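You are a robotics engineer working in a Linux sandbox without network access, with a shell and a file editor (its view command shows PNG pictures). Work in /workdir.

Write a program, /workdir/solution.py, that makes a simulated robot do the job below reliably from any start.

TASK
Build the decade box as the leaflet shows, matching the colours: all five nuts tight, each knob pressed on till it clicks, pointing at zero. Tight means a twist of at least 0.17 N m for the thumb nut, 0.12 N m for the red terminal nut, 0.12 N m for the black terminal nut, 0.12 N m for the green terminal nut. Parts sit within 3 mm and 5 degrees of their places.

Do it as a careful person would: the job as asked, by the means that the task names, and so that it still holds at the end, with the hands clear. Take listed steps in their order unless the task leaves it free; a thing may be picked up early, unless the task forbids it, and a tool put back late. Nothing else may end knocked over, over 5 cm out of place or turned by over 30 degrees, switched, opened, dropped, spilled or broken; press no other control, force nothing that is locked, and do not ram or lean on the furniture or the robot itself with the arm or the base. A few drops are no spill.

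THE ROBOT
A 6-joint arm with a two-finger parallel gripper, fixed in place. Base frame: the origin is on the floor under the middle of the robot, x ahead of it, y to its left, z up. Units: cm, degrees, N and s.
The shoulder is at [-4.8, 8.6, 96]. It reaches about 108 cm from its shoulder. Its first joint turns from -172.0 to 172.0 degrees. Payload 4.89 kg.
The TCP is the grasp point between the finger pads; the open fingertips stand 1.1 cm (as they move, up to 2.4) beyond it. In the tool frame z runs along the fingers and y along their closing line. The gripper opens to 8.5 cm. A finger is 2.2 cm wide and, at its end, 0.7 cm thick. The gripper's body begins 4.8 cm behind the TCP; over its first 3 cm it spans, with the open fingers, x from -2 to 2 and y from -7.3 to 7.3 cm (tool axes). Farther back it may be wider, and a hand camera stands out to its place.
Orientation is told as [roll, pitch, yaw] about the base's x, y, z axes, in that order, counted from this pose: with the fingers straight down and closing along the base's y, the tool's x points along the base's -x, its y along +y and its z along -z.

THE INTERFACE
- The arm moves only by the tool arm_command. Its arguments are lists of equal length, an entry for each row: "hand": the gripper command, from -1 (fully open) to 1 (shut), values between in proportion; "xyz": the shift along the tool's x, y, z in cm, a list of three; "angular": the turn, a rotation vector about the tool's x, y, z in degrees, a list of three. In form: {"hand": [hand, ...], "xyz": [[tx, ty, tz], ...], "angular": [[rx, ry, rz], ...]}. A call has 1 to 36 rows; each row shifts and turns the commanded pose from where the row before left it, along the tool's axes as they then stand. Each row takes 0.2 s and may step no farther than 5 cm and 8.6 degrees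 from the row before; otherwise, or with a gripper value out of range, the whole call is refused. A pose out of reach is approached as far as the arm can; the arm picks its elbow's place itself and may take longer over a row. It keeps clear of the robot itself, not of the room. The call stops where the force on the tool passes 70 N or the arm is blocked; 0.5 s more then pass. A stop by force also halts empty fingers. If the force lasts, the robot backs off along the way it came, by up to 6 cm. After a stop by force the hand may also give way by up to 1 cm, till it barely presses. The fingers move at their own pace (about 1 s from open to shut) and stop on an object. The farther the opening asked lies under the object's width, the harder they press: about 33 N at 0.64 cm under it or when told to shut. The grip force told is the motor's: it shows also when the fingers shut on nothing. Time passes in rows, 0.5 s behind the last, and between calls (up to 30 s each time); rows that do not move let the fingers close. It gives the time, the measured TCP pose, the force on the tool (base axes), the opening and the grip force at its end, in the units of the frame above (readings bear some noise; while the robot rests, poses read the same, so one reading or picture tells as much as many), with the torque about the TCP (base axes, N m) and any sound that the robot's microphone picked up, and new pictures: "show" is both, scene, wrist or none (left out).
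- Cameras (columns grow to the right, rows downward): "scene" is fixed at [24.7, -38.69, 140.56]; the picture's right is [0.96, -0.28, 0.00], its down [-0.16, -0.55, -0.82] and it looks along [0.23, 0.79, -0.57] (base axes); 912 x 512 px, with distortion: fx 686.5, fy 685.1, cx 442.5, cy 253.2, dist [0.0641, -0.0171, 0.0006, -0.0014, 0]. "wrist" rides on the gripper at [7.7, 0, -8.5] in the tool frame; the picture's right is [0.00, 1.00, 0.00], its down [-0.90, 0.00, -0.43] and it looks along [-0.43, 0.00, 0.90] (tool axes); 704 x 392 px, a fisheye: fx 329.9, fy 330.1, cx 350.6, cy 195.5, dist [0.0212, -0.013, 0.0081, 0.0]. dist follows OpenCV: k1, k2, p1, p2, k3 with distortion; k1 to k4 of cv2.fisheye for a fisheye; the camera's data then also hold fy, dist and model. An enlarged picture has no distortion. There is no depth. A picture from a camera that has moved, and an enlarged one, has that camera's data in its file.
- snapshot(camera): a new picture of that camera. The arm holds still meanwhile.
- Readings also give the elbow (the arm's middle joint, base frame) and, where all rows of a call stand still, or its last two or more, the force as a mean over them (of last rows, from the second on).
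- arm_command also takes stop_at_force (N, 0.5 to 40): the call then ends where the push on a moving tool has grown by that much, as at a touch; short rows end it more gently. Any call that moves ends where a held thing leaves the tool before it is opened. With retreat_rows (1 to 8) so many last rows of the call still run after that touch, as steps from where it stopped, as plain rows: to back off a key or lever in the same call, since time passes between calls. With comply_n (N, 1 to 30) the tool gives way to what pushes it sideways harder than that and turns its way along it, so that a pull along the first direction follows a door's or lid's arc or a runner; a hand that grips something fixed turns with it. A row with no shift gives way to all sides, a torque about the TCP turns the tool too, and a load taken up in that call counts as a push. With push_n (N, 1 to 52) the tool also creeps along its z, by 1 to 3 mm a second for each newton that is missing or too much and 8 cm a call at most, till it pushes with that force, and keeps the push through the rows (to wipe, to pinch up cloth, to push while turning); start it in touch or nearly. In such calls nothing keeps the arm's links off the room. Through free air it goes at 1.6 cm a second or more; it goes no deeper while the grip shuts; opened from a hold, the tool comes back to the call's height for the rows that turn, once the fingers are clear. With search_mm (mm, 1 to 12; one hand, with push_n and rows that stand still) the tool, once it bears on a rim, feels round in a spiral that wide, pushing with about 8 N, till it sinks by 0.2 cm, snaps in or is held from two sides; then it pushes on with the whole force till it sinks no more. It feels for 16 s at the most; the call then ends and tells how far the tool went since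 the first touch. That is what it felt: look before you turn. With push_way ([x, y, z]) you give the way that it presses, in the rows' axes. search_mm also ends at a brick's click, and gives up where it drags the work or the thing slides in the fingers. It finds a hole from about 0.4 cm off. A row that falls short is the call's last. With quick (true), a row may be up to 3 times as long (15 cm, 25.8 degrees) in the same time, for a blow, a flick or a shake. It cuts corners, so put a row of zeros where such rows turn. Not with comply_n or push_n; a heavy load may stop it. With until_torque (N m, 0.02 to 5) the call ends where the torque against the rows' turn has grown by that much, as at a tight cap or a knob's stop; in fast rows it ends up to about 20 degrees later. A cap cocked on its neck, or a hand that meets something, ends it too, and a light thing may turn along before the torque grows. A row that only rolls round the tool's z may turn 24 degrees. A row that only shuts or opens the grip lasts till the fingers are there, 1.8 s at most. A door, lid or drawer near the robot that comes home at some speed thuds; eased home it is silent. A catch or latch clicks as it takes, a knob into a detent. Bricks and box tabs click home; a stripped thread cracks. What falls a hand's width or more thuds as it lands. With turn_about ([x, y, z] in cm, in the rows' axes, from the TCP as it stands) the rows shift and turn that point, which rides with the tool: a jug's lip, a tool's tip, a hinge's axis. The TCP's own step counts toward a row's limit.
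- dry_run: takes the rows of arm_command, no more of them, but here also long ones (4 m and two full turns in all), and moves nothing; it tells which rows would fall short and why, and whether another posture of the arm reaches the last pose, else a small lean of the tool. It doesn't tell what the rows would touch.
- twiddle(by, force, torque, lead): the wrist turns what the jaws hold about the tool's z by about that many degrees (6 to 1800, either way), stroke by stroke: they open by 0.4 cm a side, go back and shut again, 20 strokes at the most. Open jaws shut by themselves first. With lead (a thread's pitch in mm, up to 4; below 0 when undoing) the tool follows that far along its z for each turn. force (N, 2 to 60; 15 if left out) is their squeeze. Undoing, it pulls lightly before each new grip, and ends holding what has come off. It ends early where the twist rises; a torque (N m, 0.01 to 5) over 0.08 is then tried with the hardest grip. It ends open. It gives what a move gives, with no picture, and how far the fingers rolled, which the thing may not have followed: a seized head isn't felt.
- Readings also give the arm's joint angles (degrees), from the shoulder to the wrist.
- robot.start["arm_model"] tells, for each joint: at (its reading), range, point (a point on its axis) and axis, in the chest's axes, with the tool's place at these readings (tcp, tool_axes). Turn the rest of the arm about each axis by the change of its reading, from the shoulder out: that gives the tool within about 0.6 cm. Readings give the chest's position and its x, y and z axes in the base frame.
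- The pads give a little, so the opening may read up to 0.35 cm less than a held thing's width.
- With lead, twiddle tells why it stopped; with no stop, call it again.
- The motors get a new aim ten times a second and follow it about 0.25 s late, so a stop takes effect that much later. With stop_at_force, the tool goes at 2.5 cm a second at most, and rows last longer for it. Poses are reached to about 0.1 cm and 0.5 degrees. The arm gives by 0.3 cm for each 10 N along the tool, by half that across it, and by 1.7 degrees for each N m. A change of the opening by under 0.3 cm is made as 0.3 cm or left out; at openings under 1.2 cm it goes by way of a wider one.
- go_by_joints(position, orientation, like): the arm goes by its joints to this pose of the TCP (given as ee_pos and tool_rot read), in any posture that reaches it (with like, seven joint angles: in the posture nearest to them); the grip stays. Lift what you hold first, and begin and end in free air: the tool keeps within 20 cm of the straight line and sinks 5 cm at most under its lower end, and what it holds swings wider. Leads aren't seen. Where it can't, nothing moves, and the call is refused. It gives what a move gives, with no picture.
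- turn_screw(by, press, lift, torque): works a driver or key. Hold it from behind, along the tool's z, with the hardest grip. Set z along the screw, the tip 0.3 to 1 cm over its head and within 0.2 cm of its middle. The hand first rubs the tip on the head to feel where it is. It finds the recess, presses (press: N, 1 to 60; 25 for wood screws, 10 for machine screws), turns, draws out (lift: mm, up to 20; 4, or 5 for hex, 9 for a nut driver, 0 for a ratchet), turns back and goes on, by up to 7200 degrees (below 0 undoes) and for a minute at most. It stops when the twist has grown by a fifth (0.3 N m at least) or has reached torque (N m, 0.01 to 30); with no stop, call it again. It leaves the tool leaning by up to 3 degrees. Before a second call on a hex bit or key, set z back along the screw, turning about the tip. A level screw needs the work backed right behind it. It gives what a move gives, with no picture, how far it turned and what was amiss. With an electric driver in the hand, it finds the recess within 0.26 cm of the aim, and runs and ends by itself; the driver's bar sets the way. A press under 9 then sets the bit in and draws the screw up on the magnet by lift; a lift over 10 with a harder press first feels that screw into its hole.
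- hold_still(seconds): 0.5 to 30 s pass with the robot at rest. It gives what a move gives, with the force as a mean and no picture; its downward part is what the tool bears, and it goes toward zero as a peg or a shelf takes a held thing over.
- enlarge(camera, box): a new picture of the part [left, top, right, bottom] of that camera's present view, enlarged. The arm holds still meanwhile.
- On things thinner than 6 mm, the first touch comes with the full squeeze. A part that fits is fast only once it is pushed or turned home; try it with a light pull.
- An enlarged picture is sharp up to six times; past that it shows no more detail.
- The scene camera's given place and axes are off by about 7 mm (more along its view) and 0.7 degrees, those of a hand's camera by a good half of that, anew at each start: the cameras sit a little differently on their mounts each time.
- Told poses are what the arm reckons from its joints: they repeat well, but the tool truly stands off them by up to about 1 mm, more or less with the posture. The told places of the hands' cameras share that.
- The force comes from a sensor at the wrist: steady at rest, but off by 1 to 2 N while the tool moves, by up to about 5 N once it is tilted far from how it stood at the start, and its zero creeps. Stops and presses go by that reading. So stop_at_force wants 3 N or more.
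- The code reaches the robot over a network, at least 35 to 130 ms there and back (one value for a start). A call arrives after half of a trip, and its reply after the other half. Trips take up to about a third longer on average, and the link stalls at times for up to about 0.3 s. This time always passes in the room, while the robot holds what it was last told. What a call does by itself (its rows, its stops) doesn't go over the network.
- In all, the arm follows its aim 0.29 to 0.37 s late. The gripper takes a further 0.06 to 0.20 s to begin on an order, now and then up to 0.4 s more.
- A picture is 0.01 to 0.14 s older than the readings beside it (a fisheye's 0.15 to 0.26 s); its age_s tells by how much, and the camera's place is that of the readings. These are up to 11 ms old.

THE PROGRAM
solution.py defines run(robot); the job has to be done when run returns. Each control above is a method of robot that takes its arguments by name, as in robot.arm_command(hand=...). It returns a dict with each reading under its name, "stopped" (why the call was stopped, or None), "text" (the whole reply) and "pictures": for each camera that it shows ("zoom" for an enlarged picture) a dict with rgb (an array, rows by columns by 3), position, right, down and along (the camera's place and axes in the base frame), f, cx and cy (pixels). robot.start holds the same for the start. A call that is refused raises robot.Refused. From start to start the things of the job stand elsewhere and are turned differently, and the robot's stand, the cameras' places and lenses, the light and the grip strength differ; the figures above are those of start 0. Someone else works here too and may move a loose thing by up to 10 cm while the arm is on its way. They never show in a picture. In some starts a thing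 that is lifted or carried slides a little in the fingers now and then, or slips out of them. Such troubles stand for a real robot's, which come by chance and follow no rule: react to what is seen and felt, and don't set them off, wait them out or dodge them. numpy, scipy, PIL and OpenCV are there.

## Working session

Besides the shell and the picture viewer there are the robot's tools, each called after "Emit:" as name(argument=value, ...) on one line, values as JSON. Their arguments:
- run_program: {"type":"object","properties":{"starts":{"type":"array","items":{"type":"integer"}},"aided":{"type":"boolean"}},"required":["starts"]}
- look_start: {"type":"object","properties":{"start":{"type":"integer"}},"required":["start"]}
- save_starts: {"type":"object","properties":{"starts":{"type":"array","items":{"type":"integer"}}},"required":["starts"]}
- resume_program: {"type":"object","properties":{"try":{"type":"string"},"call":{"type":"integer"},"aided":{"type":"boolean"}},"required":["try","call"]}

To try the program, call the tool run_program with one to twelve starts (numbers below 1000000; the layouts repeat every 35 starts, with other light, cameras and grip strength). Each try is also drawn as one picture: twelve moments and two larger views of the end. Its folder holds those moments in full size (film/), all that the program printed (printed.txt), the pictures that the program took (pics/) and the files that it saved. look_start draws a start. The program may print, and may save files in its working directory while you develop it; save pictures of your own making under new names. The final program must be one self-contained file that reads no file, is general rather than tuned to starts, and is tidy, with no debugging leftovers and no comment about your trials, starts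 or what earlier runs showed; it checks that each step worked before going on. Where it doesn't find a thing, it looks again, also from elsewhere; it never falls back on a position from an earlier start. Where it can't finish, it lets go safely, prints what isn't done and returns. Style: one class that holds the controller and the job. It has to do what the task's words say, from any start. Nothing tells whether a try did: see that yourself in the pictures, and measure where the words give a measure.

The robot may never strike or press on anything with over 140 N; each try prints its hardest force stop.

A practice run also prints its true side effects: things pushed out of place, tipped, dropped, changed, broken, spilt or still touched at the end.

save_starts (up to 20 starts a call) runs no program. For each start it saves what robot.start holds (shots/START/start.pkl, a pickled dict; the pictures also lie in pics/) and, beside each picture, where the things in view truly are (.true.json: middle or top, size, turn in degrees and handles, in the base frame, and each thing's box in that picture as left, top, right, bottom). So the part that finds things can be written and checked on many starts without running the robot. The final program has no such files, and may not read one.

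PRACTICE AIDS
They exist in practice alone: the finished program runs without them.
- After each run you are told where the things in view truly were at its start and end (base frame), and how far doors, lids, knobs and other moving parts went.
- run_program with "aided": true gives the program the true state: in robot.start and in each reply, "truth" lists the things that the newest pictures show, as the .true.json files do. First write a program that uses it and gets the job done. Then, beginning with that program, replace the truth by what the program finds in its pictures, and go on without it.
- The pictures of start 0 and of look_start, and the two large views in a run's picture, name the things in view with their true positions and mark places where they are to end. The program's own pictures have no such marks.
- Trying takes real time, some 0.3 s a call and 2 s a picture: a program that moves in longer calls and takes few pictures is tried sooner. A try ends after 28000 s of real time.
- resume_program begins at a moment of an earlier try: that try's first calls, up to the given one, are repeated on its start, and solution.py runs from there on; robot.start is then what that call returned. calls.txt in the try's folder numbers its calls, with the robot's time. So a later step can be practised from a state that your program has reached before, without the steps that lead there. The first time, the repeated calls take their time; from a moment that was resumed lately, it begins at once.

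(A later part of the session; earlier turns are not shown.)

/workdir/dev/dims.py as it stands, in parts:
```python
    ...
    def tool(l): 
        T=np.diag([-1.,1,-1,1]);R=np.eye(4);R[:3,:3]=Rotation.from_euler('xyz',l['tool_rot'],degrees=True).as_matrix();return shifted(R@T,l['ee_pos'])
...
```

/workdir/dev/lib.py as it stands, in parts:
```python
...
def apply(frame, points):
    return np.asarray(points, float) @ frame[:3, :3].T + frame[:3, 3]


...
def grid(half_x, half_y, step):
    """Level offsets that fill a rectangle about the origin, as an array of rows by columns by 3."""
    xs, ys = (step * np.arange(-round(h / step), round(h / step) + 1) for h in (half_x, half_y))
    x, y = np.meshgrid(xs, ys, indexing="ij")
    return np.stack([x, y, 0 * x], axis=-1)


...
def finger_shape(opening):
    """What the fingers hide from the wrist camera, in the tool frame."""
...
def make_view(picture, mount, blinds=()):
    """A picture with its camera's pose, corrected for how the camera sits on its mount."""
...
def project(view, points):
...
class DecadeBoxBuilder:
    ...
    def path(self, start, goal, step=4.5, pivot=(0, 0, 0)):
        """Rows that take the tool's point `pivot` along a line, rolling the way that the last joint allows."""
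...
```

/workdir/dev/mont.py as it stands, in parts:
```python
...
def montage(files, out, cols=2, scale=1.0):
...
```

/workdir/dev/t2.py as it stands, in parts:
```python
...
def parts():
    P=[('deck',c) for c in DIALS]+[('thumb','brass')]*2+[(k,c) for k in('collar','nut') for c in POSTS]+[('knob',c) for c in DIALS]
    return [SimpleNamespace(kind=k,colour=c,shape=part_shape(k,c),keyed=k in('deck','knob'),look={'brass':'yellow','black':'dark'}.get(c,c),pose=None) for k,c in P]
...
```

Emit:
run_program(starts=[0,1,2,6], aided=true)

```text
start 0: the program ran to its end; ended at 271 s after 132 calls; force stops 0; side effects: none; picture: runs/017_start0/film.png
truly, at the start (base frame, cm): steel case middle [64.7, 39.6, 77.3], turned -90.0 degrees; red switch deck middle [64.6, 60.1, 76.7], turned -29.0 degrees; yellow switch deck middle [37.7, 38.9, 76.7], turned -62.0 degrees; green switch deck middle [45.7, 57.9, 76.7], turned 26.0 degrees; blue switch deck middle [71.8, 55.7, 76.7], turned 153.0 degrees; dial panel middle [50.2, 40.1, 76.8], turned -92.0 degrees; red terminal collar middle [38.1, 23.6, 74.6], turned -117.0 degrees; black terminal collar middle [48.2, 25.9, 74.6], turned 51.0 degrees; green terminal collar middle [37.5, 30.9, 74.6], turned 41.0 degrees; thumb nut middle [75.9, 23.5, 74.8], turned 126.0 degrees; thumb nut middle [75.6, 15.3, 74.8], turned -77.0 degrees; red terminal nut middle [65.3, 21.5, 75.0], turned -167.0 degrees; black terminal nut middle [66.7, 6.0, 75.0], turned -116.0 degrees; green terminal nut middle [54.0, 16.0, 75.0], turned 54.0 degrees; red pointer knob middle [53.9, 64.1, 74.9], turned 125.0 degrees; yellow pointer knob middle [81.4, 66.2, 74.9], turned -65.0 degrees
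truly, at the end (base frame, cm): steel case middle [64.7, 39.6, 77.3], turned -90.0 degrees; red switch deck middle [66.5, 46.5, 77.4], turned -90.0 degrees; yellow switch deck middle [66.5, 41.9, 77.4], turned -90.0 degrees; green switch deck middle [66.6, 37.3, 77.4], turned -91.0 degrees; blue switch deck middle [66.5, 32.7, 77.4], turned -89.0 degrees; dial panel middle [64.8, 39.6, 79.8], turned -90.0 degrees; red terminal collar middle [38.1, 23.6, 74.6], turned -117.0 degrees; black terminal collar middle [48.2, 25.9, 74.6], turned 51.0 degrees; green terminal collar middle [37.5, 30.9, 74.6], turned 41.0 degrees; thumb nut middle [75.9, 23.5, 74.8], turned 126.0 degrees; thumb nut middle [75.6, 15.3, 74.8], turned -77.0 degrees; red terminal nut middle [65.3, 21.5, 75.0], turned -167.0 degrees; black terminal nut middle [66.7, 6.0, 75.0], turned -116.0 degrees; green terminal nut middle [54.0, 16.0, 75.0], turned 54.0 degrees; red pointer knob middle [53.9, 64.1, 74.9], turned 125.0 degrees; yellow pointer knob middle [81.4, 66.2, 74.9], turned -65.0 degrees
s
    held [-0.06  -0.     4.799] w 2.18 g 32.7
  lower_onto blue deck t 214.5 #96
      fit measure_case 37 [-0.013  0.039  0.   ] [0.   0.   0.19] share 0.85 789
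      fit measure_load 38 [-0.011 -0.03  -0.   ] [ 0. -0. -0.] share 0.80 241
      fit measure_load 38 [ 0.012 -0.011  0.004] [ 0.53 -0.63  0.05] share 0.84 242
      TRUE blue switch deck [68.2, 31.5, 84.7] -90.0 0 [82.1, 87.4]
      think [68.151 31.583 84.795] yaw -89.8 tilt 0.2
    settled [-0.019  0.025 -0.02 ] [ 0.16 -0.11  0.23] t 225.2
    #104 arm_command t 227.2 [66.93, 32.78, 79.86] [0.1, 0.0, -34.5] F [0.0, 0.0, -0.4] Tz 0.02 w 2.18 g 33.0   stopped in row 7: the force on the tool changed by as much as was asked
    settled [ 0.029 -0.026  0.01 ] [ 0.16 -0.11  0.23] t 228.8
    #106 arm_command t 231.2 [66.84, 32.76, 79.55] [0.1, -0.1, -34.5] F [0.5, 0.0, 0.7] Tz 0.0 w 2.18 g 32.6   stopped in row 9: the force on the tool changed by as much as was asked
    foot [-0.03  -0.095  0.69 ]
      fit measure_case 39 [-0.01  -0.002  0.   ] [ 0.    0.   -0.02] share 0.71 705
      fit confirm 40 [-0.039 -0.078  0.033] [0.   0.   1.36] share 0.80 186
      TRUE blue switch deck [66.5, 32.7, 77.4] -89.0 0 [74.7, 80.0]
install white panel t 234.3 #110
    grasp [51.109 50.078 78.32 ] yaw -2 lean 0 crowd 0.00 stretch 56.4 roll 38 0.0s
      fit measure_case 41 [-0.069  0.066  0.   ] [ 0.    0.   -0.05] share 0.70 610
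  pick white panel t 237.9 #112
    grasp [51.109 50.078 78.32 ] yaw -2 lean 0 crowd 0.00 stretch 56.4 roll 38 0.0s
      fit measure_loose 42 [-0.094  0.049  0.   ] [ 0.    0.   -0.05] share 0.98 696
    grasp [51.17 50.17 78.32] yaw -2 lean 0 crowd 0.00 stretch 56.5 roll 38 0.0s
    held [  0.585 -10.135   2.845] w 0.59 g 32.3
  lower_onto white panel t 247.9 #117
      fit measure_load 43 [-0.136  0.008  0.   ] [-0.   0.   0.1] share 0.52 610
      fit measure_load 43 [ 0.052  0.048 -0.111] [0.   0.65 0.33] share 0.96 614
      TRUE dial panel [64.8, 39.5, 83.5] -90.0 1 [81.9, 85.1]
      think [64.824 39.558 83.556] yaw -89.3 tilt 1.0
    settled [-0.032 -0.025  0.021] [ 0.2  -0.05 -0.18] t 258.8
    #125 arm_command t 264.1 [65.36, 49.87, 81.38] [-0.4, -0.2, -0.2] F [0.0, 0.1, -1.4] Tz 0.02 w 0.59 g 32.2   stopped in row 24: the force on the tool changed by as much as was asked
    foot [0.008 0.019 4.432]
      fit measure_case 44 [-0.04   0.043  0.   ] [ 0.    0.   -0.18] share 0.88 617
      fit measure_case 45 [-0.032 -0.1    0.   ] [0. 0. 0.] share 0.48 207
limit reached

start 1: the program ran to its end; ended at 249 s after 131 calls; force stops 0; side effects: none; picture: runs/017_start1/film.png
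truly, at the start (base frame, cm): steel case middle [74.5, 36.2, 77.3], turned -90.0 degrees; red switch deck middle [53.2, 52.8, 76.7], turned 30.0 degrees; yellow switch deck middle [49.2, 59.6, 76.7], turned -133.0 degrees; green switch deck middle [81.6, 53.2, 76.7], turned -118.0 degrees; blue switch deck middle [71.9, 53.5, 76.7], turned -92.0 degrees; dial panel middle [53.4, 36.3, 76.8], turned -105.0 degrees; red terminal collar middle [73.5, 13.4, 74.6], turned 129.0 degrees; black terminal collar middle [49.5, 12.0, 74.6], turned -9.0 degrees; green terminal collar middle [74.5, 19.3, 74.6], turned 178.0 degrees; thumb nut middle [69.8, 19.8, 74.8], turned -40.0 degrees; thumb nut middle [82.2, 8.7, 74.8], turned 92.0 degrees; red terminal nut middle [55.8, 18.0, 75.0], turned -53.0 degrees; black terminal nut middle [78.9, 15.3, 75.0], turned 57.0 degrees; green terminal nut middle [68.0, 7.3, 75.0], turned 6.0 degrees; red pointer knob middle [65.0, 56.8, 74.9], turned -80.0 degrees; yellow pointer knob middle [81.1, 59.7, 74.9], turned -167.0 degrees
truly, at the end (base frame, cm): steel case middle [74.5, 36.2, 77.3], turned -90.0 degrees; red switch deck middle [76.3, 43.1, 77.4], turned -90.0 degrees; yellow switch deck middle [76.4, 38.5, 77.4], turned -91.0 degrees; green switch deck middle [76.3, 33.9, 77.4], turned -90.0 degrees; blue switch deck middle [76.3, 29.3, 77.4], turned -90.0 degrees; dial panel middle [74.5, 36.2, 79.8], turned -90.0 degrees; red terminal collar middle [73.5, 13.4, 74.6], turned 129.0 degrees; black terminal collar middle [49.5, 12.0, 74.6], turned -9.0 degrees; green terminal collar middle [74.5, 19.3, 74.6], turned 178.0 degrees; thumb nut middle [69.8, 19.8, 74.8], turned -40.0 degrees; thumb nut middle [82.2, 8.7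, 74.8], turned 92.0 degrees; red terminal nut middle [55.8, 18.0, 75.0], turned -53.0 degrees; black terminal nut middle [78.9, 15.3, 75.0], turned 57.0 degrees; green terminal nut middle [68.0, 7.3, 75.0], turned 6.0 degrees; red pointer knob middle [65.0, 56.8, 74.9], turned -80.0 degrees; yellow pointer knob middle [81.1, 59.7, 74.9], turned -167.0 degrees
248
      fit measure_load 31 [-0.055  0.016 -0.005] [ 0.51 -0.32 -0.58] share 0.82 246
      TRUE blue switch deck [78.2, 28.3, 84.8] -90.0 0 [82.1, 87.5]
      think [78.107 28.389 84.808] yaw -90.4 tilt 0.3
    settled [-0.09   0.037  0.03 ] [-0.09  0.05  0.09] t 190.7
    #97 arm_command t 192.9 [76.68, 29.23, 79.47] [-0.1, -0.5, -28.3] F [-0.1, 0.2, 0.5] Tz 0.01 w 2.18 g 24.9   stopped in row 8: the force on the tool changed by as much as was asked
    foot [ 0.029 -0.     0.7  ]
      fit measure_case 32 [0.023 0.002 0.   ] [0. 0. 0.] share 0.73 718
      fit confirm 33 [ 0.009 -0.001  0.019] [0.   0.   0.68] share 0.88 219
      TRUE blue switch deck [76.4, 29.3, 77.4] -90.0 0 [74.7, 80.0]
install white panel t 196.3 #101
    grasp [56.566 45.812 78.281] yaw -15 lean 0 crowd 0.00 stretch 57.3 roll 46 0.0s
      fit measure_case 34 [ 0.031 -0.202  0.   ] [ 0.    0.   -0.12] share 0.56 643
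  pick white panel t 199.8 #103
    grasp [51.281 26.316 78.281] yaw -15 lean 0 crowd 0.00 stretch 41.1 roll 30 0.0s
      fit measure_loose 35 [-0.038  0.14   0.   ] [0.   0.   0.12] share 0.78 696
    grasp [51.447 26.312 78.281] yaw -15 lean 0 crowd 0.00 stretch 41.3 roll 30 0.0s
    held [ 0.595 10.066  2.877] w 0.59 g 24.1
  lower_onto white panel t 210.2 #108
      fit measure_load 36 [0.048 0.066 0.   ] [-0.   -0.   -0.61] share 0.51 611
      fit measure_load 36 [-0.133  0.068 -0.063] [-0.05 -0.68 -0.66] share 0.93 617
      TRUE dial panel [74.4, 36.3, 83.5] -91.0 0 [82.1, 85.0]
      think [74.422 36.317 83.541] yaw -91.4 tilt 0.7
    settled [-0.016  0.014  0.031] [-0.16  0.12  0.15] t 218.2
    #114 arm_command t 222.0 [74.97, 25.99, 82.1] [0.9, 0.3, 0.2] F [0.5, -0.1, -1.8] Tz -0.01 w 0.59 g 24.3   stopped in row 16: the force on the tool changed by as much as was asked
    settled [-0.006  0.049  0.004] [-0.06 -0.08  0.15] t 228.7
    #119 arm_command t 230.5 [74.85, 25.95, 83.42] [0.7, 0.3, 0.2] F [-0.3, 0.1, -1.4] Tz 0.01 w 0.59 g 24.2   stopped in row 6: the force on the tool changed by as much as was asked
    settled [-0.012  0.138  0.035] [-0.06 -0.08 -0.35] t 237.1
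    #124 arm_command t 242.6 [75.04, 26.01, 81.25] [0.6, 0.0, -0.2] F [-0.1, 0.4, -0.5] Tz 0.03 w 0.59 g 24.0   stopped in row 25: the force on the tool changed by as much as was asked
    foot [-0.067  0.209  4.395]
      fit measure_case 37 [0.064 0.286 0.   ] [ 0.    0.   -0.28] share 0.72 615
      fit measure_case 38 [ 0.084 -0.083  0.   ] [0. 0. 0.] share 0.78 207
limit reached

start 2: the program ran to its end; ended at 281 s after 129 calls; force stops 0; side effects: none; picture: runs/017_start2/film.png
truly, at the start (base frame, cm): steel case middle [69.3, 37.5, 77.3], turned 102.0 degrees; red switch deck middle [46.4, 59.8, 76.7], turned 100.0 degrees; yellow switch deck middle [45.9, 51.7, 76.7], turned -12.0 degrees; green switch deck middle [59.3, 20.7, 76.7], turned -74.0 degrees; blue switch deck middle [57.2, 51.5, 76.7], turned -105.0 degrees; dial panel middle [53.7, 36.3, 76.8], turned -90.0 degrees; red terminal collar middle [78.2, 14.4, 74.6], turned -112.0 degrees; black terminal collar middle [43.7, 29.4, 74.6], turned 143.0 degrees; green terminal collar middle [77.2, 54.0, 74.6], turned 51.0 degrees; thumb nut middle [80.6, 30.4, 74.8], turned -92.0 degrees; thumb nut middle [74.1, 9.7, 74.8], turned -160.0 degrees; red terminal nut middle [50.0, 11.9, 75.0], turned -103.0 degrees; black terminal nut middle [66.0, 16.6, 75.0], turned 106.0 degrees; green terminal nut middle [57.8, 15.7, 75.0], turned 156.0 degrees; red pointer knob middle [64.0, 55.1, 74.9], turned 22.0 degrees; yellow pointer knob middle [83.4, 52.0, 74.9], turned 104.0 degrees
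truly, at the end (base frame, cm): steel case middle [69.3, 37.5, 77.3], turned 102.0 degrees; red switch deck middle [69.0, 30.3, 77.4], turned 102.0 degrees; yellow switch deck middle [67.9, 34.9, 77.4], turned 102.0 degrees; green switch deck middle [67.0, 39.4, 77.4], turned 102.0 degrees; blue switch deck middle [66.1, 43.9, 77.4], turned 103.0 degrees; dial panel middle [69.4, 37.4, 79.8], turned 102.0 degrees; red terminal collar middle [78.2, 14.4, 74.6], turned -112.0 degrees; black terminal collar middle [43.7, 29.4, 74.6], turned 143.0 degrees; green terminal collar middle [77.2, 54.0, 74.6], turned 51.0 degrees; thumb nut middle [80.6, 30.4, 74.8], turned -92.0 degrees; thumb nut middle [74.1, 9.7, 74.8], turned -160.0 degrees; red terminal nut middle [50.0, 11.9, 75.0], turned -103.0 degrees; black terminal nut middle [66.0, 16.6, 75.0], turned 106.0 degrees; green terminal nut middle [57.8, 15.7, 75.0], turned 156.0 degrees; red pointer knob middle [64.0, 55.1, 74.9], turned 22.0 degrees; yellow pointer knob middle [83.4, 52.0, 74.9], turned 104.0 degrees
ll -101 0.2s
    held [-0.016  0.     4.84 ] w 2.21 g 40.1
  lower_onto blue deck t 222.2 #98
      fit measure_case 38 [0.015 0.037 0.   ] [0.  0.  0.1] share 0.85 417
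      fit measure_load 39 [0.057 0.178 0.   ] [-0. -0. -0.] share 0.67 246
      fit measure_load 39 [ 0.007  0.03  -0.137] [-0.78  0.18  0.3 ] share 0.74 242
      TRUE blue switch deck [67.9, 43.2, 84.8] 103.0 1 [82.2, 87.5]
      think [67.879 43.134 84.794] yaw 101.8 tilt 0.4
    settled [-0.    -0.024  0.029] [-0.22  0.01  0.14] t 231.2
    #104 arm_command t 233.1 [65.89, 43.59, 79.84] [0.5, -0.1, -17.2] F [-1.3, 0.0, 0.3] Tz -0.01 w 2.21 g 39.8   stopped in row 6: the force on the tool changed by as much as was asked
    settled [0.023 0.018 0.059] [-0.22  0.01  0.14] t 234.8
    #106 arm_command t 237.3 [65.82, 43.66, 79.5] [0.5, -0.1, -17.2] F [-0.3, -0.4, 0.3] Tz 0.01 w 2.21 g 39.7   stopped in row 9: the force on the tool changed by as much as was asked
    foot [0.083 0.082 0.709]
      fit measure_case 40 [ 0.03  -0.013  0.   ] [ 0.    0.   -0.01] share 0.72 443
      fit confirm 41 [0.055 0.104 0.007] [0.   0.   1.62] share 0.84 169
      TRUE blue switch deck [66.1, 43.9, 77.4] 103.0 0 [74.7, 80.0]
install white panel t 240.9 #110
    grasp [54.421 46.13  78.209] yaw 179 lean 0 crowd 0.00 stretch 55.9 roll -147 0.0s
      fit measure_case 42 [-0.087 -0.099  0.   ] [0.   0.   0.19] share 0.61 461
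  pick white panel t 244.7 #112
    grasp [54.421 46.13  78.209] yaw 179 lean 0 crowd 0.00 stretch 55.9 roll -147 0.0s
      fit measure_loose 43 [-0.316 -0.004  0.   ] [0.   0.   0.14] share 0.65 680
    grasp [54.397 46.448 78.209] yaw 179 lean 0 crowd 0.00 stretch 56.1 roll -147 0.0s
    held [-0.616 10.141  2.829] w 0.59 g 39.4
  lower_onto white panel t 256.8 #117
      fit measure_load 44 [0.035 0.237 0.   ] [ 0.   -0.    0.02] share 0.25 565
      fit measure_load 44 [ 0.019  0.065 -0.648] [-0.65  0.67  0.09] share 0.79 566
      TRUE dial panel [69.3, 37.5, 83.1] 102.0 1 [81.5, 84.6]
      think [69.338 37.337 82.928] yaw 101.9 tilt 0.8
    settled [-0.015  0.01  -0.091] [ 0.15 -0.03  0.11] t 267.8
    #122 arm_command t 273.3 [71.04, 27.23, 81.64] [0.7, 0.8, 12.0] F [0.5, 0.5, -0.2] Tz 0.01 w 0.59 g 38.9   stopped in row 25: the force on the tool changed by as much as was asked
    foot [0.018 0.017 4.33 ]
      fit measure_case 45 [-0.155 -0.011  0.   ] [0.   0.   0.27] share 0.68 551
      fit measure_case 46 [-0.007  0.158  0.   ] [ 0.  0. -0.] share 0.50 70
limit reached

start 6: the program ran to its end; ended at 546 s after 216 calls; force stops 0; side effects: none; picture: runs/017_start6/film.png
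truly, at the start (base frame, cm): steel case middle [65.4, 44.5, 77.3], turned -95.0 degrees; red switch deck middle [53.1, 70.0, 76.7], turned 139.0 degrees; yellow switch deck middle [40.5, 68.2, 76.7], turned -179.0 degrees; green switch deck middle [76.8, 51.6, 76.7], turned 143.0 degrees; blue switch deck middle [61.0, 59.8, 76.7], turned -112.0 degrees; dial panel middle [49.5, 51.4, 76.8], turned -88.0 degrees; red terminal collar middle [53.0, 30.4, 74.6], turned 22.0 degrees; black terminal collar middle [49.9, 36.2, 74.6], turned 92.0 degrees; green terminal collar middle [36.7, 45.2, 74.6], turned 111.0 degrees; thumb nut middle [76.2, 31.3, 74.8], turned 122.0 degrees; thumb nut middle [71.9, 21.2, 74.8], turned 22.0 degrees; red terminal nut middle [52.2, 24.8, 75.0], turned 142.0 degrees; black terminal nut middle [67.5, 22.9, 75.0], turned 27.0 degrees; green terminal nut middle [48.9, 15.9, 75.0], turned 79.0 degrees; red pointer knob middle [47.3, 70.7, 74.9], turned 92.0 degrees; yellow pointer knob middle [70.9, 58.9, 74.9], turned 169.0 degrees
truly, at the end (base frame, cm): steel case middle [65.4, 44.5, 77.3], turned -95.0 degrees; red switch deck middle [67.8, 51.3, 77.4], turned -95.0 degrees; yellow switch deck middle [67.4, 46.7, 77.4], turned -95.0 degrees; green switch deck middle [67.0, 42.1, 77.4], turned -95.0 degrees; blue switch deck middle [66.7, 37.4, 77.4], turned -94.0 degrees; dial panel middle [65.3, 44.5, 79.8], turned -95.0 degrees; red terminal collar middle [53.0, 30.4, 74.6], turned 22.0 degrees; black terminal collar middle [49.9, 36.2, 74.6], turned 92.0 degrees; green terminal collar middle [36.7, 45.2, 74.6], turned 111.0 degrees; thumb nut middle [76.2, 31.3, 74.8], turned 122.0 degrees; thumb nut middle [71.9, 21.2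, 74.8], turned 22.0 degrees; red terminal nut middle [52.2, 24.8, 75.0], turned 142.0 degrees; black terminal nut middle [67.5, 22.9, 75.0], turned 27.0 degrees; green terminal nut middle [48.9, 15.9, 75.0], turned 79.0 degrees; red pointer knob middle [47.3, 70.7, 74.9], turned 92.0 degrees; yellow pointer knob middle [70.9, 58.9, 74.9], turned 169.0 degrees
retch 70.5 roll 98 0.2s
      fit measure_loose 64 [-0.098 -0.04   0.   ] [ 0.    0.   -2.18] share 0.88 252
      TRUE blue switch deck [61.0, 59.8, 76.7] -112.0 0 [74.0, 79.3]
    grasp [61.29 59.68 78.89] yaw -60 lean 0 crowd 0.00 stretch 70.6 roll 98 0.2s
    held [-0.017  0.     4.878] w 2.15 g 20.9
  lower_onto blue deck t 492.1 #183
      fit measure_case 65 [0.026 0.028 0.   ] [0. 0. 0.] share 0.89 780
      fit measure_load 66 [-0.013 -0.051  0.   ] [-0. -0.  0.] share 0.81 246
      fit measure_load 66 [-0.001 -0.033 -0.006] [ 0.39 -0.35  0.19] share 0.84 247
      TRUE blue switch deck [68.1, 36.2, 84.9] -94.0 0 [82.2, 87.5]
      think [68.045 36.219 84.948] yaw -94.7 tilt 0.1
    settled [-0.04  -0.012 -0.02 ] [-0.08  0.06 -0.33] t 505.8
    #192 arm_command t 508.2 [66.97, 37.47, 79.66] [-0.3, 0.0, -42.6] F [-0.3, -0.2, 0.7] Tz 0.02 w 2.15 g 21.2   stopped in row 9: the force on the tool changed by as much as was asked
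    foot [-0.018 -0.03   0.71 ]
      fit measure_case 67 [0.002 0.012 0.   ] [ 0.    0.   -0.09] share 0.84 695
      fit confirm 68 [-0.016 -0.013  0.088] [0.   0.   1.16] share 0.82 189
      TRUE blue switch deck [66.7, 37.4, 77.4] -94.0 0 [74.7, 80.0]
install white panel t 511.4 #196
    grasp [49.772 61.413 78.331] yaw 1 lean 0 crowd 0.00 stretch 64.5 roll 43 0.0s
      fit measure_case 69 [-0.046 -0.069  0.   ] [0.   0.   0.08] share 0.67 619
  pick white panel t 514.9 #198
    grasp [49.772 61.413 78.331] yaw 1 lean 0 crowd 0.00 stretch 64.5 roll 43 0.0s
      fit measure_loose 70 [-0.067  0.044  0.   ] [0.   0.   0.15] share 0.97 732
    grasp [49.787 61.482 78.331] yaw 1 lean 0 crowd 0.00 stretch 64.6 roll 43 0.0s
    held [  0.658 -10.171   2.876] w 0.59 g 20.7
  lower_onto white panel t 525.2 #203
      fit measure_load 71 [-0.203 -0.002 -0.   ] [-0.   -0.    0.07] share 0.44 619
      fit measure_load 71 [ 0.019  0.025 -0.138] [-0.13  1.08  0.29] share 0.96 622
      TRUE dial panel [65.3, 44.5, 83.4] -95.0 1 [81.8, 85.0]
      think [65.26  44.482 83.47 ] yaw -94.8 tilt 1.4
    settled [0.003 0.003 0.002] [-0.13  0.18  0.05] t 533.4
    #209 arm_command t 538.6 [66.79, 54.61, 81.4] [-0.6, 0.1, -5.0] F [-0.1, -0.1, -1.0] Tz 0.02 w 0.59 g 20.2   stopped in row 23: the force on the tool changed by as much as was asked
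    foot [ 0.065 -0.012  4.422]
      fit measure_case 72 [0.057 0.002 0.   ] [ 0.    0.   -0.04] share 0.90 623
      fit measure_case 73 [-0.11  -0.022  0.   ] [0. 0. 0.] share 0.85 206
limit reached
```

```bash
cd /workdir && cut -c1-260 runs/017_start6/printed.txt | head -120
```

```text
mount [-0.014 -0.063  0.147] [-0.111  0.366  0.266] bench 74.07177536149437
  survey  t 15.6 #9
   case [65.223 44.359 74.072] -94.88519962066532 [('red deck', [52.8, 69.7]), ('yellow deck', [40.5, 67.8]), ('green deck', [76.4, 51.2]), ('blue deck', [61.2, 59.5]), ('white panel', [49.4, 51.3]), ('brass thumb nut', [75.9, 31.2]), ('brass thumb nut', [71.6
install red deck t 33.3 #15
  pick red deck t 33.3 #15
    grasp [52.78  69.665 78.89 ] yaw -105 lean 0 crowd 0.00 stretch 73.2 roll 152 0.1s
      fit measure_loose 11 [0.015 0.062 0.   ] [ 0.    0.   -1.59] share 0.86 251
      TRUE red switch deck [53.1, 70.0, 76.7] 139.0 0 [74.0, 79.3]
    grasp [52.828 69.727 78.89 ] yaw -105 lean 0 crowd 0.00 stretch 73.3 roll 152 0.1s
    held [-0.011 -0.     4.798] w 2.18 g 20.4
  lower_onto red deck t 62.2 #20
      fit measure_case 12 [-0.183  0.016  0.   ] [0.   0.   0.02] share 0.89 984
      fit measure_load 13 [ 0.049 -0.102  0.   ] [-0.  0.  0.] share 0.84 248
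      fit measure_load 13 [ 0.042 -0.051 -0.02 ] [ 0.66  0.04 -0.19] share 0.86 250
      TRUE red switch deck [69.6, 51.7, 84.7] -95.0 0 [82.0, 87.4]
      think [69.465 51.702 84.776] yaw -95.2 tilt 0.1
    settled [ 0.005  0.013 -0.05 ] [-0.22  0.22  0.18] t 71.5
    #26 arm_command t 74.0 [68.16, 51.24, 79.59] [0.4, 0.1, 21.8] F [0.4, -0.5, 0.8] Tz 0.01 w 2.18 g 21.0   stopped in row 9: the force on the tool changed by as much as was asked
    foot [-0.005  0.012  0.72 ]
      fit measure_case 14 [0.02 0.05 0.  ] [0.   0.   0.02] share 0.83 891
      fit confirm 15 [ 0.007 -0.01   0.065] [ 0.    0.   -0.88] share 0.84 210
      TRUE red switch deck [67.8, 51.3, 77.4] -95.0 0 [74.7, 80.0]
install yellow deck t 77.1 #30
  pick yellow deck t 77.1 #30
    grasp [40.535 67.784 78.89 ] yaw -60 lean 0 crowd 0.00 stretch 65.3 roll 113 0.1s
      fit measure_loose 16 [-0.032  0.041  0.   ] [0.   0.   0.67] share 0.90 256
      TRUE yellow switch deck [40.5, 68.2, 76.7] -179.0 0 [74.0, 79.3]
    grasp [40.467 67.843 78.89 ] yaw -60 lean 0 crowd 0.00 stretch 65.3 roll 113 0.1s
    held [ 0.068 -0.     4.838] w 2.18 g 21.0
  lower_onto yellow deck t 88.8 #35
      fit measure_case 17 [0.017 0.007 0.   ] [ 0.    0.   -0.01] share 0.87 890
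      fit measure_load 18 [ 0.038 -0.063  0.   ] [ 0. -0.  0.] share 0.74 254
      fit measure_load 18 [ 0.012  0.006 -0.052] [0.58 0.12 0.71] share 0.85 254
      TRUE yellow switch deck [69.3, 47.5, 84.8] -94.0 0 [82.2, 87.5]
      think [69.167 47.501 84.925] yaw -95.1 tilt 0.2
    settled [ 0.011 -0.037 -0.01 ] [-0.18  0.13 -0.28] t 101.6
    #43 arm_command t 104.2 [67.77, 46.66, 79.58] [0.0, -0.2, 24.2] F [1.3, -0.3, 0.8] Tz 0.02 w 2.18 g 21.0   stopped in row 10: the force on the tool changed by as much as was asked
    foot [ 0.001 -0.038  0.67 ]
      fit measure_case 19 [-0.036  0.005  0.   ] [0.   0.   0.04] share 0.79 778
      fit confirm 20 [ 0.03  -0.01   0.015] [ 0.    0.   -0.69] share 0.83 184
      TRUE yellow switch deck [67.4, 46.7, 77.4] -95.0 0 [74.7, 80.0]
install green deck t 107.9 #47
  pick green deck t 107.9 #47
    grasp [76.086 50.951 79.092] yaw 30 lean 15 crowd 0.00 stretch 69.7 roll -3 0.2s
      fit measure_loose 21 [-0.008 -0.025  0.   ] [ 0.    0.   -0.22] share 0.73 245
      TRUE green switch deck [76.8, 51.6, 76.7] 143.0 0 [74.0, 79.3]
    grasp [76.163 51.037 79.092] yaw 30 lean 15 crowd 0.00 stretch 69.9 roll -3 0.2s
    held [0.91  0.    4.971] w 2.15 g 20.6
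  put_down  t 118.5 #52
    #55 arm_command t 128.5 [76.28, 44.32, 79.11] [-0.3, -14.9, 30.1] F [0.5, -0.5, 0.4] Tz 0.05 w 2.15 g 21.1   stopped in row 13: the force on the tool changed by as much as was asked
  pick green deck t 131.6 #57
    grasp [76.282 44.329 79.092] yaw 30 lean 15 crowd 0.00 stretch 66.1 roll -7 0.2s
      fit measure_loose 22 [0.005 0.043 0.   ] [0.  0.  1.8] share 0.77 238
      TRUE green switch deck [77.0, 44.8, 76.7] 143.0 0 [74.0, 79.3]
    grasp [76.251 44.3   79.092] yaw 30 lean 15 crowd 0.00 stretch 66.1 roll -7 0.3s
    held [ 0.912 -0.     5.003] w 2.15 g 20.9
  put_down  t 140.8 #62
    #65 arm_command t 150.3 [76.29, 44.32, 79.14] [0.4, -15.0, 28.0] F [0.9, -0.4, 1.0] Tz 0.04 w 2.15 g 21.4   stopped in row 13: the force on the tool changed by as much as was asked
  pick green deck t 153.5 #67
    grasp [76.282 44.329 79.092] yaw 30 lean 15 crowd 0.00 stretch 66.1 roll -7 0.3s
      fit measure_loose 23 [0.034 0.001 0.   ] [ 0.    0.   -1.83] share 0.76 237
      TRUE green switch deck [77.0, 44.9, 76.7] 141.0 0 [74.0, 79.3]
    grasp [76.255 44.351 79.092] yaw 30 lean 15 crowd 0.00 stretch 66.1 roll -7 0.3s
    held [ 0.939 -0.     4.903] w 2.15 g 20.6
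  put_down  t 162.8 #72
    #75 arm_command t 172.5 [76.45, 44.36, 79.03] [0.1, -15.1, 31.6] F [0.9, -0.5, 1.4] Tz 0.05 w 2.15 g 21.4   stopped in row 13: the force on the tool changed by as much as was asked
Trouble: no grip on the green deck lets it be put in its place.
  survey  t 178.3 #79
   case [65.233 44.416 74.072] -94.88518415188774 [('green deck', [76.7, 44.5]), ('blue deck', [61.2, 59.6]), ('white panel', [49.4, 51.3]), ('brass thumb nut', [75.9, 31.2]), ('brass thumb nut', [71.6, 21.1]), ('red collar', [52.8, 30.3]), ('black collar', [4
install green deck t 195.9 #85
  pick green deck t 195.9 #85
    grasp [76.282 44.596 79.092] yaw -15 lean 15 crowd 0.00 stretch 68.3 roll 40 0.3s
      fit measure_loose 30 [ 0.034 -0.037  0.   ] [0.   0.   2.62] share 0.78 241
      TRUE green switch deck [77.1, 44.9, 76.7] 142.0 0 [74.0, 79.3]
    grasp [76.38  44.747 79.092] yaw -15 lean 15 crowd 0.00 stretch 68.5 roll 40 0.3s
    held [0.926 0.    4.948] w 2.15 g 21.1
  put_down  t 222.5 #90
    #93 arm_command t 232.4 [76.46, 37.64, 79.1] [-0.1, -15.0, -17.6] F [0.3, -0.5, 1.7] Tz 0.03 w 2.15 g 20.5   stopped in row 12: the force on the tool changed by as much as was asked
  pick green deck t 236.2 #95
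    grasp [76.417 37.649 79.092] yaw -15 lean 15 crowd 0.00 stretch 64.6 roll 35 0.2s
      fit measure_loose 31 [-0.003 -0.043  0.   ] [0.   0.   0.13] share 0.83 246
      TRUE green switch deck [77.2, 37.7, 76.7] 140.0 0 [74.0, 79.3]
    grasp [76.447 37.581 79.092] yaw -15 lean 15 crowd 0.00 stretch 64.6 roll 35 0.2s
    held [ 0.931 -0.     5.018] w 2.18 g 21.2
  put_down  t 245.3 #100
    #103 arm_command t 255.1 [76.47, 37.65, 79.17] [-0.1, -15.1, -15.0] F [-0.1, -0.8, 1.7] Tz 0.05 w 2.18 g 20.6   stopped in row 14: the force on the tool changed by as much as was asked
  pick green deck t 258.4 #105
    grasp [76.417 37.649 79.092] yaw -15 lean 15 crowd 0.00 stretch 64.6 roll 35 0.2s
      fit measure_loose 32 [ 0.029 -0.039  0.   ] [0.   0.   0.07] share 0.81 247
      TRUE green switch deck [77.2, 37.8, 76.7] 140.0 0 [74.0, 79.3]
    grasp [76.42  37.598 79.092] yaw -15 lean 15 crowd 0.00 stretch 64.5 roll 35 0.3s
    held [0.902 0.    4.871] w 2.18 g 20.8
  put_down  t 267.6 #110
    #113 arm_command t 277.3 [76.52, 37.64, 79.03] [-0.1, -15.1, -15.0] F [0.5, -1.4, 1.1] Tz 0.05 w 2.18 g 20.7   stopped in row 13: the force on the tool changed by as much as was asked
Trouble: no grip on the green deck lets it be put in its place.
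  survey  t 283.1 #117
   case [65.222 44.414 74.072] -94.7679192141388 [('green deck', [76.8, 37.4]), ('blue deck', [61.2, 59.6]), ('white panel', [49.4, 51.3]), ('brass thumb nut', [71.7, 21.1]), ('brass thumb nut', [75.9, 31.2]), ('red collar', [52.8, 30.3]), ('black collar', [49
install green deck t 307.6 #125
  pick green deck t 307.6 #125
    grasp [76.444 37.609 79.092] yaw -30 lean 15 crowd 0.00 stretch 65.9 roll 51 0.2s
      fit measure_loose 41 [-0.  0.  0.] [ 0.  0. -0.] share 0.00 233
Trouble: the green deck isn't where it was.
  survey  t 336.7 #129
   case [65.2   44.419 74.072] -94.83752345426103 [('green deck', [73.7, 43.6]), ('blue deck', [61.2, 59.6]), ('white panel', [49.4, 51.3]), ('brass thumb nut', [75.9, 31.2]), ('brass thumb nut', [71.6, 21.1]), ('red collar', [52.8, 30.3]), ('black collar', [4
install green deck t 354.4 #135
  pick green deck t 354.4 #135
    grasp [73.666 43.552 78.89 ] yaw -15 lean 0 crowd 0.00 stretch 69.7 roll 38 0.2s
      fit measure_loose 48 [-0.036 -0.01   0.   ] [ 0.   0.  -1.6] share 0.70 218
      TRUE green switch deck [74.2, 43.8, 76.7] 107.0 0 [74.0, 79.3]
    grasp [73.762 43.689 78.89 ] yaw -15 lean 0 crowd 0.00 stretch 69.9 roll 38 0.2s
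    held [-0.05   0.     4.838] w 2.18 g 20.5
  lower_onto green deck t 380.2 #140
      fit measure_case 49 [-0.074  0.081  0.   ] [0.   0.   0.01] share 0.83 829
      fit measure_load 50 [ 0.044 -0.006  0.   ] [ 0. -0.  0.] share 0.48 247
      fit measure_load 50 [ 0.042  0.257 -0.132] [2.41 0.11 1.23] share 0.42 246
Trouble: the green deck has shifted in the fingers.
  put_down  t 382.9 #143
    #146 arm_command t 393.6 [70.58, 27.9, 78.92] [0.0, 0.1, -12.9] F [-0.2, -0.3, 0.7] Tz 0.01 w 2.18 g 21.4   stopped in row 13: the force on the tool changed by as much as was asked
  survey  t 399.2 #150
   case [65.228 44.408 74.072] -94.82615189246245 [('green deck', [70.5, 27.7]), ('blue deck', [61.2, 59.6]), ('white panel', [49.4, 51.3]), ('brass thumb nut', [75.9, 31.2]), ('brass thumb nut', [71.6, 21.1]), ('red collar', [52.9, 30.3]), ('black collar', [4
```

```bash
cd /workdir && grep -h -E "Trouble|install|put_down|survey|mount|arm_command" runs/017_start{0,1,2}/printed.txt | cut -c1-170
```

```text
mount [-0.004  0.053  0.551] [ 0.186  0.147 -0.633] bench 74.06122018143652
  survey  t 15.0 #9
install red deck t 32.5 #15
    #29 arm_command t 73.8 [66.82, 46.51, 79.62] [-0.3, 0.4, -1.2] F [0.2, -0.2, 0.4] Tz -0.01 w 2.18 g 33.3   stopped in row 10: the force on the tool changed by as much
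install yellow deck t 76.7 #33
    #46 arm_command t 101.1 [66.94, 41.93, 79.92] [-0.1, 0.1, -28.9] F [-0.5, -0.3, -0.5] Tz 0.01 w 2.18 g 32.5   stopped in row 6: the force on the tool changed by as mu
    #48 arm_command t 105.0 [66.85, 41.93, 79.6] [-0.1, 0.1, -28.9] F [0.4, -0.2, 0.7] Tz 0.03 w 2.18 g 32.4   stopped in row 9: the force on the tool changed by as much 
install green deck t 108.5 #52
    #67 arm_command t 137.9 [66.97, 37.34, 79.59] [0.9, 0.9, 34.4] F [0.4, -0.2, 0.3] Tz 0.02 w 2.18 g 33.2   stopped in row 10: the force on the tool changed by as much 
install blue deck t 140.9 #71
Trouble: the case isn't where it was.
  put_down  t 156.2 #78
    #81 arm_command t 166.4 [59.27, 23.29, 78.77] [-0.2, 0.1, 136.7] F [0.7, 0.4, 0.5] Tz 0.02 w 2.18 g 32.1   stopped in row 13: the force on the tool changed by as much
  survey  t 172.1 #85
install blue deck t 190.6 #91
    #104 arm_command t 227.2 [66.93, 32.78, 79.86] [0.1, 0.0, -34.5] F [0.0, 0.0, -0.4] Tz 0.02 w 2.18 g 33.0   stopped in row 7: the force on the tool changed by as much
    #106 arm_command t 231.2 [66.84, 32.76, 79.55] [0.1, -0.1, -34.5] F [0.5, 0.0, 0.7] Tz 0.0 w 2.18 g 32.6   stopped in row 9: the force on the tool changed by as much 
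install white panel t 234.3 #110
    #125 arm_command t 264.1 [65.36, 49.87, 81.38] [-0.4, -0.2, -0.2] F [0.0, 0.1, -1.4] Tz 0.02 w 0.59 g 32.2   stopped in row 24: the force on the tool changed by as mu
mount [ 0.145  0.423 -0.383] [ 0.227 -0.205  0.607] bench 74.02227916624852
  survey  t 15.3 #9
install red deck t 32.8 #15
    #31 arm_command t 79.2 [76.66, 43.06, 79.52] [-0.1, 0.8, -0.5] F [0.4, -0.2, 0.4] Tz 0.0 w 2.18 g 24.8   stopped in row 10: the force on the tool changed by as much a
install yellow deck t 82.7 #35
    #51 arm_command t 112.8 [76.66, 38.49, 79.49] [-0.1, -0.2, -32.7] F [0.0, 0.3, 0.7] Tz 0.0 w 2.18 g 24.2   stopped in row 10: the force on the tool changed by as much
install green deck t 115.7 #55
  put_down  t 125.6 #60
    #63 arm_command t 136.0 [64.03, 50.15, 79.16] [-0.4, -14.6, -32.3] F [-0.2, 0.5, 1.1] Tz 0.01 w 2.18 g 24.9   stopped in row 13: the force on the tool changed by as m
    #77 arm_command t 159.8 [76.69, 33.85, 79.89] [0.1, -0.1, -29.9] F [-0.2, 0.5, -0.6] Tz 0.0 w 2.18 g 24.8   stopped in row 7: the force on the tool changed by as much
    #79 arm_command t 163.9 [76.61, 33.89, 79.58] [0.1, -0.1, -29.9] F [-0.3, 0.1, 0.5] Tz 0.01 w 2.18 g 24.9   stopped in row 10: the force on the tool changed by as muc
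install blue deck t 167.0 #83
    #97 arm_command t 192.9 [76.68, 29.23, 79.47] [-0.1, -0.5, -28.3] F [-0.1, 0.2, 0.5] Tz 0.01 w 2.18 g 24.9   stopped in row 8: the force on the tool changed by as muc
install white panel t 196.3 #101
    #114 arm_command t 222.0 [74.97, 25.99, 82.1] [0.9, 0.3, 0.2] F [0.5, -0.1, -1.8] Tz -0.01 w 0.59 g 24.3   stopped in row 16: the force on the tool changed by as much
    #119 arm_command t 230.5 [74.85, 25.95, 83.42] [0.7, 0.3, 0.2] F [-0.3, 0.1, -1.4] Tz 0.01 w 0.59 g 24.2   stopped in row 6: the force on the tool changed by as much 
    #124 arm_command t 242.6 [75.04, 26.01, 81.25] [0.6, 0.0, -0.2] F [-0.1, 0.4, -0.5] Tz 0.03 w 0.59 g 24.0   stopped in row 25: the force on the tool changed by as muc
mount [-0.405 -0.522 -0.085] [ 0.189 -0.551  0.219] bench 73.9497593648013
  survey  t 15.0 #9
install red deck t 33.1 #15
    #25 arm_command t 68.8 [46.1, 59.68, 85.9] [0.1, -0.1, -15.0] F [-0.3, -0.1, -0.6] Tz -0.01 w 0.0 g 32.5   stopped in row 5: the held thing left the tool; the command
Trouble: the red deck slipped out of the fingers.
  survey  t 71.2 #27
install red deck t 88.2 #33
    #45 arm_command t 128.2 [68.7, 30.15, 79.84] [0.0, 0.7, 8.2] F [-0.6, -0.6, 0.2] Tz 0.01 w 2.21 g 40.1   stopped in row 5: the force on the tool changed by as much as
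    #50 arm_command t 137.6 [68.6, 30.12, 79.45] [0.1, 0.6, 7.7] F [0.1, 0.3, 0.7] Tz 0.02 w 2.21 g 40.0   stopped in row 10: the force on the tool changed by as much as 
install yellow deck t 140.8 #54
    #66 arm_command t 165.1 [67.75, 34.68, 79.57] [0.1, -0.1, 159.3] F [0.4, -0.5, 0.5] Tz -0.02 w 2.21 g 39.5   stopped in row 9: the force on the tool changed by as muc
install green deck t 168.2 #70
    #84 arm_command t 196.9 [66.82, 39.13, 79.65] [0.3, 0.2, 160.9] F [0.6, 0.5, 0.1] Tz 0.01 w 2.21 g 39.8   stopped in row 8: the force on the tool changed by as much a
install blue deck t 200.5 #88
    #104 arm_command t 233.1 [65.89, 43.59, 79.84] [0.5, -0.1, -17.2] F [-1.3, 0.0, 0.3] Tz -0.01 w 2.21 g 39.8   stopped in row 6: the force on the tool changed by as mu
    #106 arm_command t 237.3 [65.82, 43.66, 79.5] [0.5, -0.1, -17.2] F [-0.3, -0.4, 0.3] Tz 0.01 w 2.21 g 39.7   stopped in row 9: the force on the tool changed by as muc
install white panel t 240.9 #110
    #122 arm_command t 273.3 [71.04, 27.23, 81.64] [0.7, 0.8, 12.0] F [0.5, 0.5, -0.2] Tz 0.01 w 0.59 g 38.9   stopped in row 25: the force on the tool changed by as much
```

```bash
cd /workdir && sed -n '/install blue deck t 140/,/survey/p' runs/017_start0/printed.txt | cut -c1-200; sed -n '1,22p' runs/017_start2/printed.txt | cut -c1-220; sed -n 20,30p runs/017_start2/calls.txt | cut -c1-200; grep -h "fit measure_case" runs/017*/printed.txt | awk '{print $(NF-1)}' | sort -n | head -20 | tr '\n' ' '; cat dev/mont.py
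```

```text
install blue deck t 140.9 #71
  pick blue deck t 140.9 #71
    grasp [71.601 55.431 78.879] yaw 30 lean 0 crowd 0.00 stretch 75.2 roll 1 0.2s
      fit measure_loose 28 [-0.004 -0.032  0.   ] [0.   0.   2.78] share 0.89 248
      TRUE blue switch deck [71.8, 55.7, 76.7] 153.0 0 [74.0, 79.3]
    grasp [71.62  55.357 78.879] yaw 30 lean 0 crowd 0.00 stretch 75.1 roll 1 0.2s
    held [-0.024  0.     4.709] w 2.18 g 32.8
  lower_onto blue deck t 151.7 #76
      fit measure_case 29 [-0.    -0.011  0.   ] [ 0.    0.   -0.01] share 0.50 410
Trouble: the case isn't where it was.
  put_down  t 156.2 #78
    #81 arm_command t 166.4 [59.27, 23.29, 78.77] [-0.2, 0.1, 136.7] F [0.7, 0.4, 0.5] Tz 0.02 w 2.18 g 32.1   stopped in row 13: the force on the tool changed by as much as was asked
  survey  t 172.1 #85
mount [-0.405 -0.522 -0.085] [ 0.189 -0.551  0.219] bench 73.9497593648013
  survey  t 15.0 #9
   case [69.296 37.167 73.95 ] 101.46107717018837 [('red deck', [46.3, 59.6]), ('yellow deck', [46.2, 51.8]), ('green deck', [59.6, 20.5]), ('blue deck', [57.7, 51.2]), ('white panel', [53.7, 36.1]), ('brass thumb nut', 
install red deck t 33.1 #15
  pick red deck t 33.1 #15
    grasp [46.319 59.563 78.768] yaw 15 lean 0 crowd 0.00 stretch 61.1 roll 30 0.2s
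      fit measure_loose 11 [ 0.079 -0.04   0.   ] [ 0.    0.   -0.13] share 0.69 252
      TRUE red switch deck [46.4, 59.8, 76.7] 100.0 0 [74.0, 79.3]
    grasp [46.103 59.637 78.768] yaw -75 lean 0 crowd 0.00 stretch 61.0 roll 120 0.1s
      fit measure_loose 12 [-0.002 -0.051  0.   ] [ 0.    0.   -0.41] share 0.76 259
      TRUE red switch deck [46.4, 59.8, 76.7] 100.0 0 [74.0, 79.3]
    grasp [46.154 59.743 78.768] yaw -15 lean 0 crowd 0.00 stretch 61.1 roll 60 0.1s
      fit measure_loose 13 [-0.083 -0.034  0.   ] [ 0.    0.   -0.54] share 0.84 246
      TRUE red switch deck [46.4, 59.8, 76.7] 100.0 0 [74.0, 79.3]
    grasp [46.102 59.668 78.768] yaw -15 lean 0 crowd 0.00 stretch 61.0 roll 60 0.1s
    held [ 0.016 -0.     4.81 ] w 2.21 g 40.5
  lower_onto red deck t 67.3 #24
    #25 arm_command t 68.8 [46.1, 59.68, 85.9] [0.1, -0.1, -15.0] F [-0.3, -0.1, -0.6] Tz -0.01 w 0.0 g 32.5   stopped in row 5: the held thing left the tool; the commanded pose is now the measured one
Trouble: the red deck slipped out of the fingers.
  survey  t 71.2 #27
   case [69.309 37.169 73.95 ] 101.43615462408007 [('red deck', [46.2, 59.5]), ('yellow deck', [46.1, 51.8]), ('green deck', [59.5, 20.5]), ('blue deck', [57.6, 51.2]), ('white panel', [53.7, 36.0]), ('brass thumb nut', 
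install red deck t 88.2 #33
20 60.5 s arm_command
21 60.6 s enlarge
22 64.0 s arm_command
23 66.0 s arm_command
24 67.3 s arm_command
25 68.8 s arm_command
26 69.9 s arm_command
27 71.2 s arm_command
28 74.7 s arm_command
29 77.3 s arm_command
30 80.1 s arm_command
0.48 0.50 0.50 0.56 0.57 0.61 0.62 0.65 0.67 0.68 0.68 0.69 0.70 0.71 0.71 0.72 0.72 0.73 0.75 0.78 import cv2, numpy as np, sys
def montage(files, out, cols=2, scale=1.0):
    ims=[cv2.imread(f) if isinstance(f,str) else f for f in files]
    h=max(i.shape[0] for i in ims); w=max(i.shape[1] for i in ims)
    rows=(len(ims)+cols-1)//cols
    M=np.zeros((rows*h,cols*w,3),np.uint8)
    for k,i in enumerate(ims):
        r,c=divmod(k,cols); M[r*h:r*h+i.shape[0],c*w:c*w+i.shape[1]]=i
    if scale!=1: M=cv2.resize(M,None,fx=scale,fy=scale,interpolation=cv2.INTER_AREA)
    cv2.imwrite(out,M)
if __name__=='__main__':
    montage(sys.argv[4:],sys.argv[1],int(sys.argv[2]),float(sys.argv[3]))
```

```bash
cd /workdir && cat > dev/rl.py <<'EOF'
# helpers to replay logs of the debug build
import sys,pickle,time
sys.path.insert(0,'/workdir'); sys.path.insert(0,'/workdir/dev')
from lib import *
from mont import montage
np.set_printoptions(precision=3,suppress=True,linewidth=190)
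def load(run):
    out=[]
    for tag,q,st,tr in pickle.load(open(f'/workdir/runs/{run}/log.pkl','rb')):
        q=dict(q); q['rgb']=cv2.imdecode(q['rgb'],1); out.append(SimpleNamespace(tag=tag,pic=q,st=SimpleNamespace(**st),truth=tr))
    return out
def view(e): return make_view(e.pic,e.st.mount,[(finger_shape(e.st.opening),e.st.tool)])
class Stub:
    Refused=KeyError
    def __init__(s,k): s.start=pickle.load(open(f'/workdir/shots/{k%35}/start.pkl','rb'))
def builder(run,e):
    b=DecadeBoxBuilder(Stub(int(run.split('start')[1]))); s=e.st
    b.tool=s.tool; b.aim=s.tool.copy(); b.opening=s.opening; b.mount=s.mount; b.case=s.case; b.held=s.held; b.bench=s.bench; b.play=s.play
    for p,(n,po,pl) in zip(b.parts,s.parts): p.pose=po; p.placed=pl
    b.load=next((p for p in b.parts if p.name==s.load and p.pose is None and not p.placed),None) or next((p for p in b.parts if p.name==s.load),None)
    b.rest=getattr(s,'rest',None); b.site=getattr(s,'site',None)
    if b.site is not None: b.ground=apply(b.site,grid(42,58,0.5))
    return b
def draw(e,results=(),scale=1):
    im=cv2.resize(e.pic['rgb'][...,::-1].copy(),None,fx=scale,fy=scale)
    for r in results:
        for ed in r.edges:
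            px=project(ed.view,apply(r.pose,ed.local))
            for p,g in zip(px,ed.good): cv2.circle(im,tuple(int(v) for v in np.rint((p+.5)*scale-.5)),1,(0,255,0) if g else (255,0,255),-1)
    return im
import lib
RES=[]
_f=lib.fit
def _fit(views,shape,guess,*a,**k):
    r=_f(views,shape,guess,*a,**k); r.guess=guess; RES.append(r); return r
lib.fit=_fit
EOF
cat > /tmp/a.py <<'EOF'
from rl import *
ims=[]
for run,i,fn in (('017_start0',29,'measure_case'),('017_start6',50,'measure_load'),('017_start2',11,'measure_loose'),('017_start2',38,'measure_case')):
    L=load(run); e=L[i]; b=builder(run,e); b.zoom=lambda p:view(e); RES.clear()
    try: getattr(b,fn)(*([b.parts[0]] if fn=='measure_loose' else []))
    except RuntimeError as x: print(x)
    ims.append(draw(e,RES[:1])); print([r.share for r in RES])
montage(ims,'view/a.png',2,0.9)
EOF
PYTHONPATH=dev python3 /tmp/a.py
```

```text
Traceback (most recent call last):
  File "/tmp/a.py", line 1, in <module>
    from rl import *
  File "/workdir/dev/rl.py", line 4, in <module>
    from lib import *
  File "/workdir/dev/lib.py", line 9, in <module>
    import cv2
ModuleNotFoundError: No module named 'cv2'
```

View /workdir/view/a.png

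```text
The path /workdir/view/a.png does not exist. Please provide a valid path.
```

```bash
cd /workdir && echo $PYTHONPATH; cp /tmp/a.py dev/_a.py; python3 dev/_a.py
```

```text
the case isn't where it was
[np.float64(0.4951219512195122)]
the green deck has shifted in the fingers
[np.float64(0.4817813765182186), np.float64(0.4186991869918699)]
[np.float64(0.6944444444444444)]
[np.float64(0.8513189448441247)]
```

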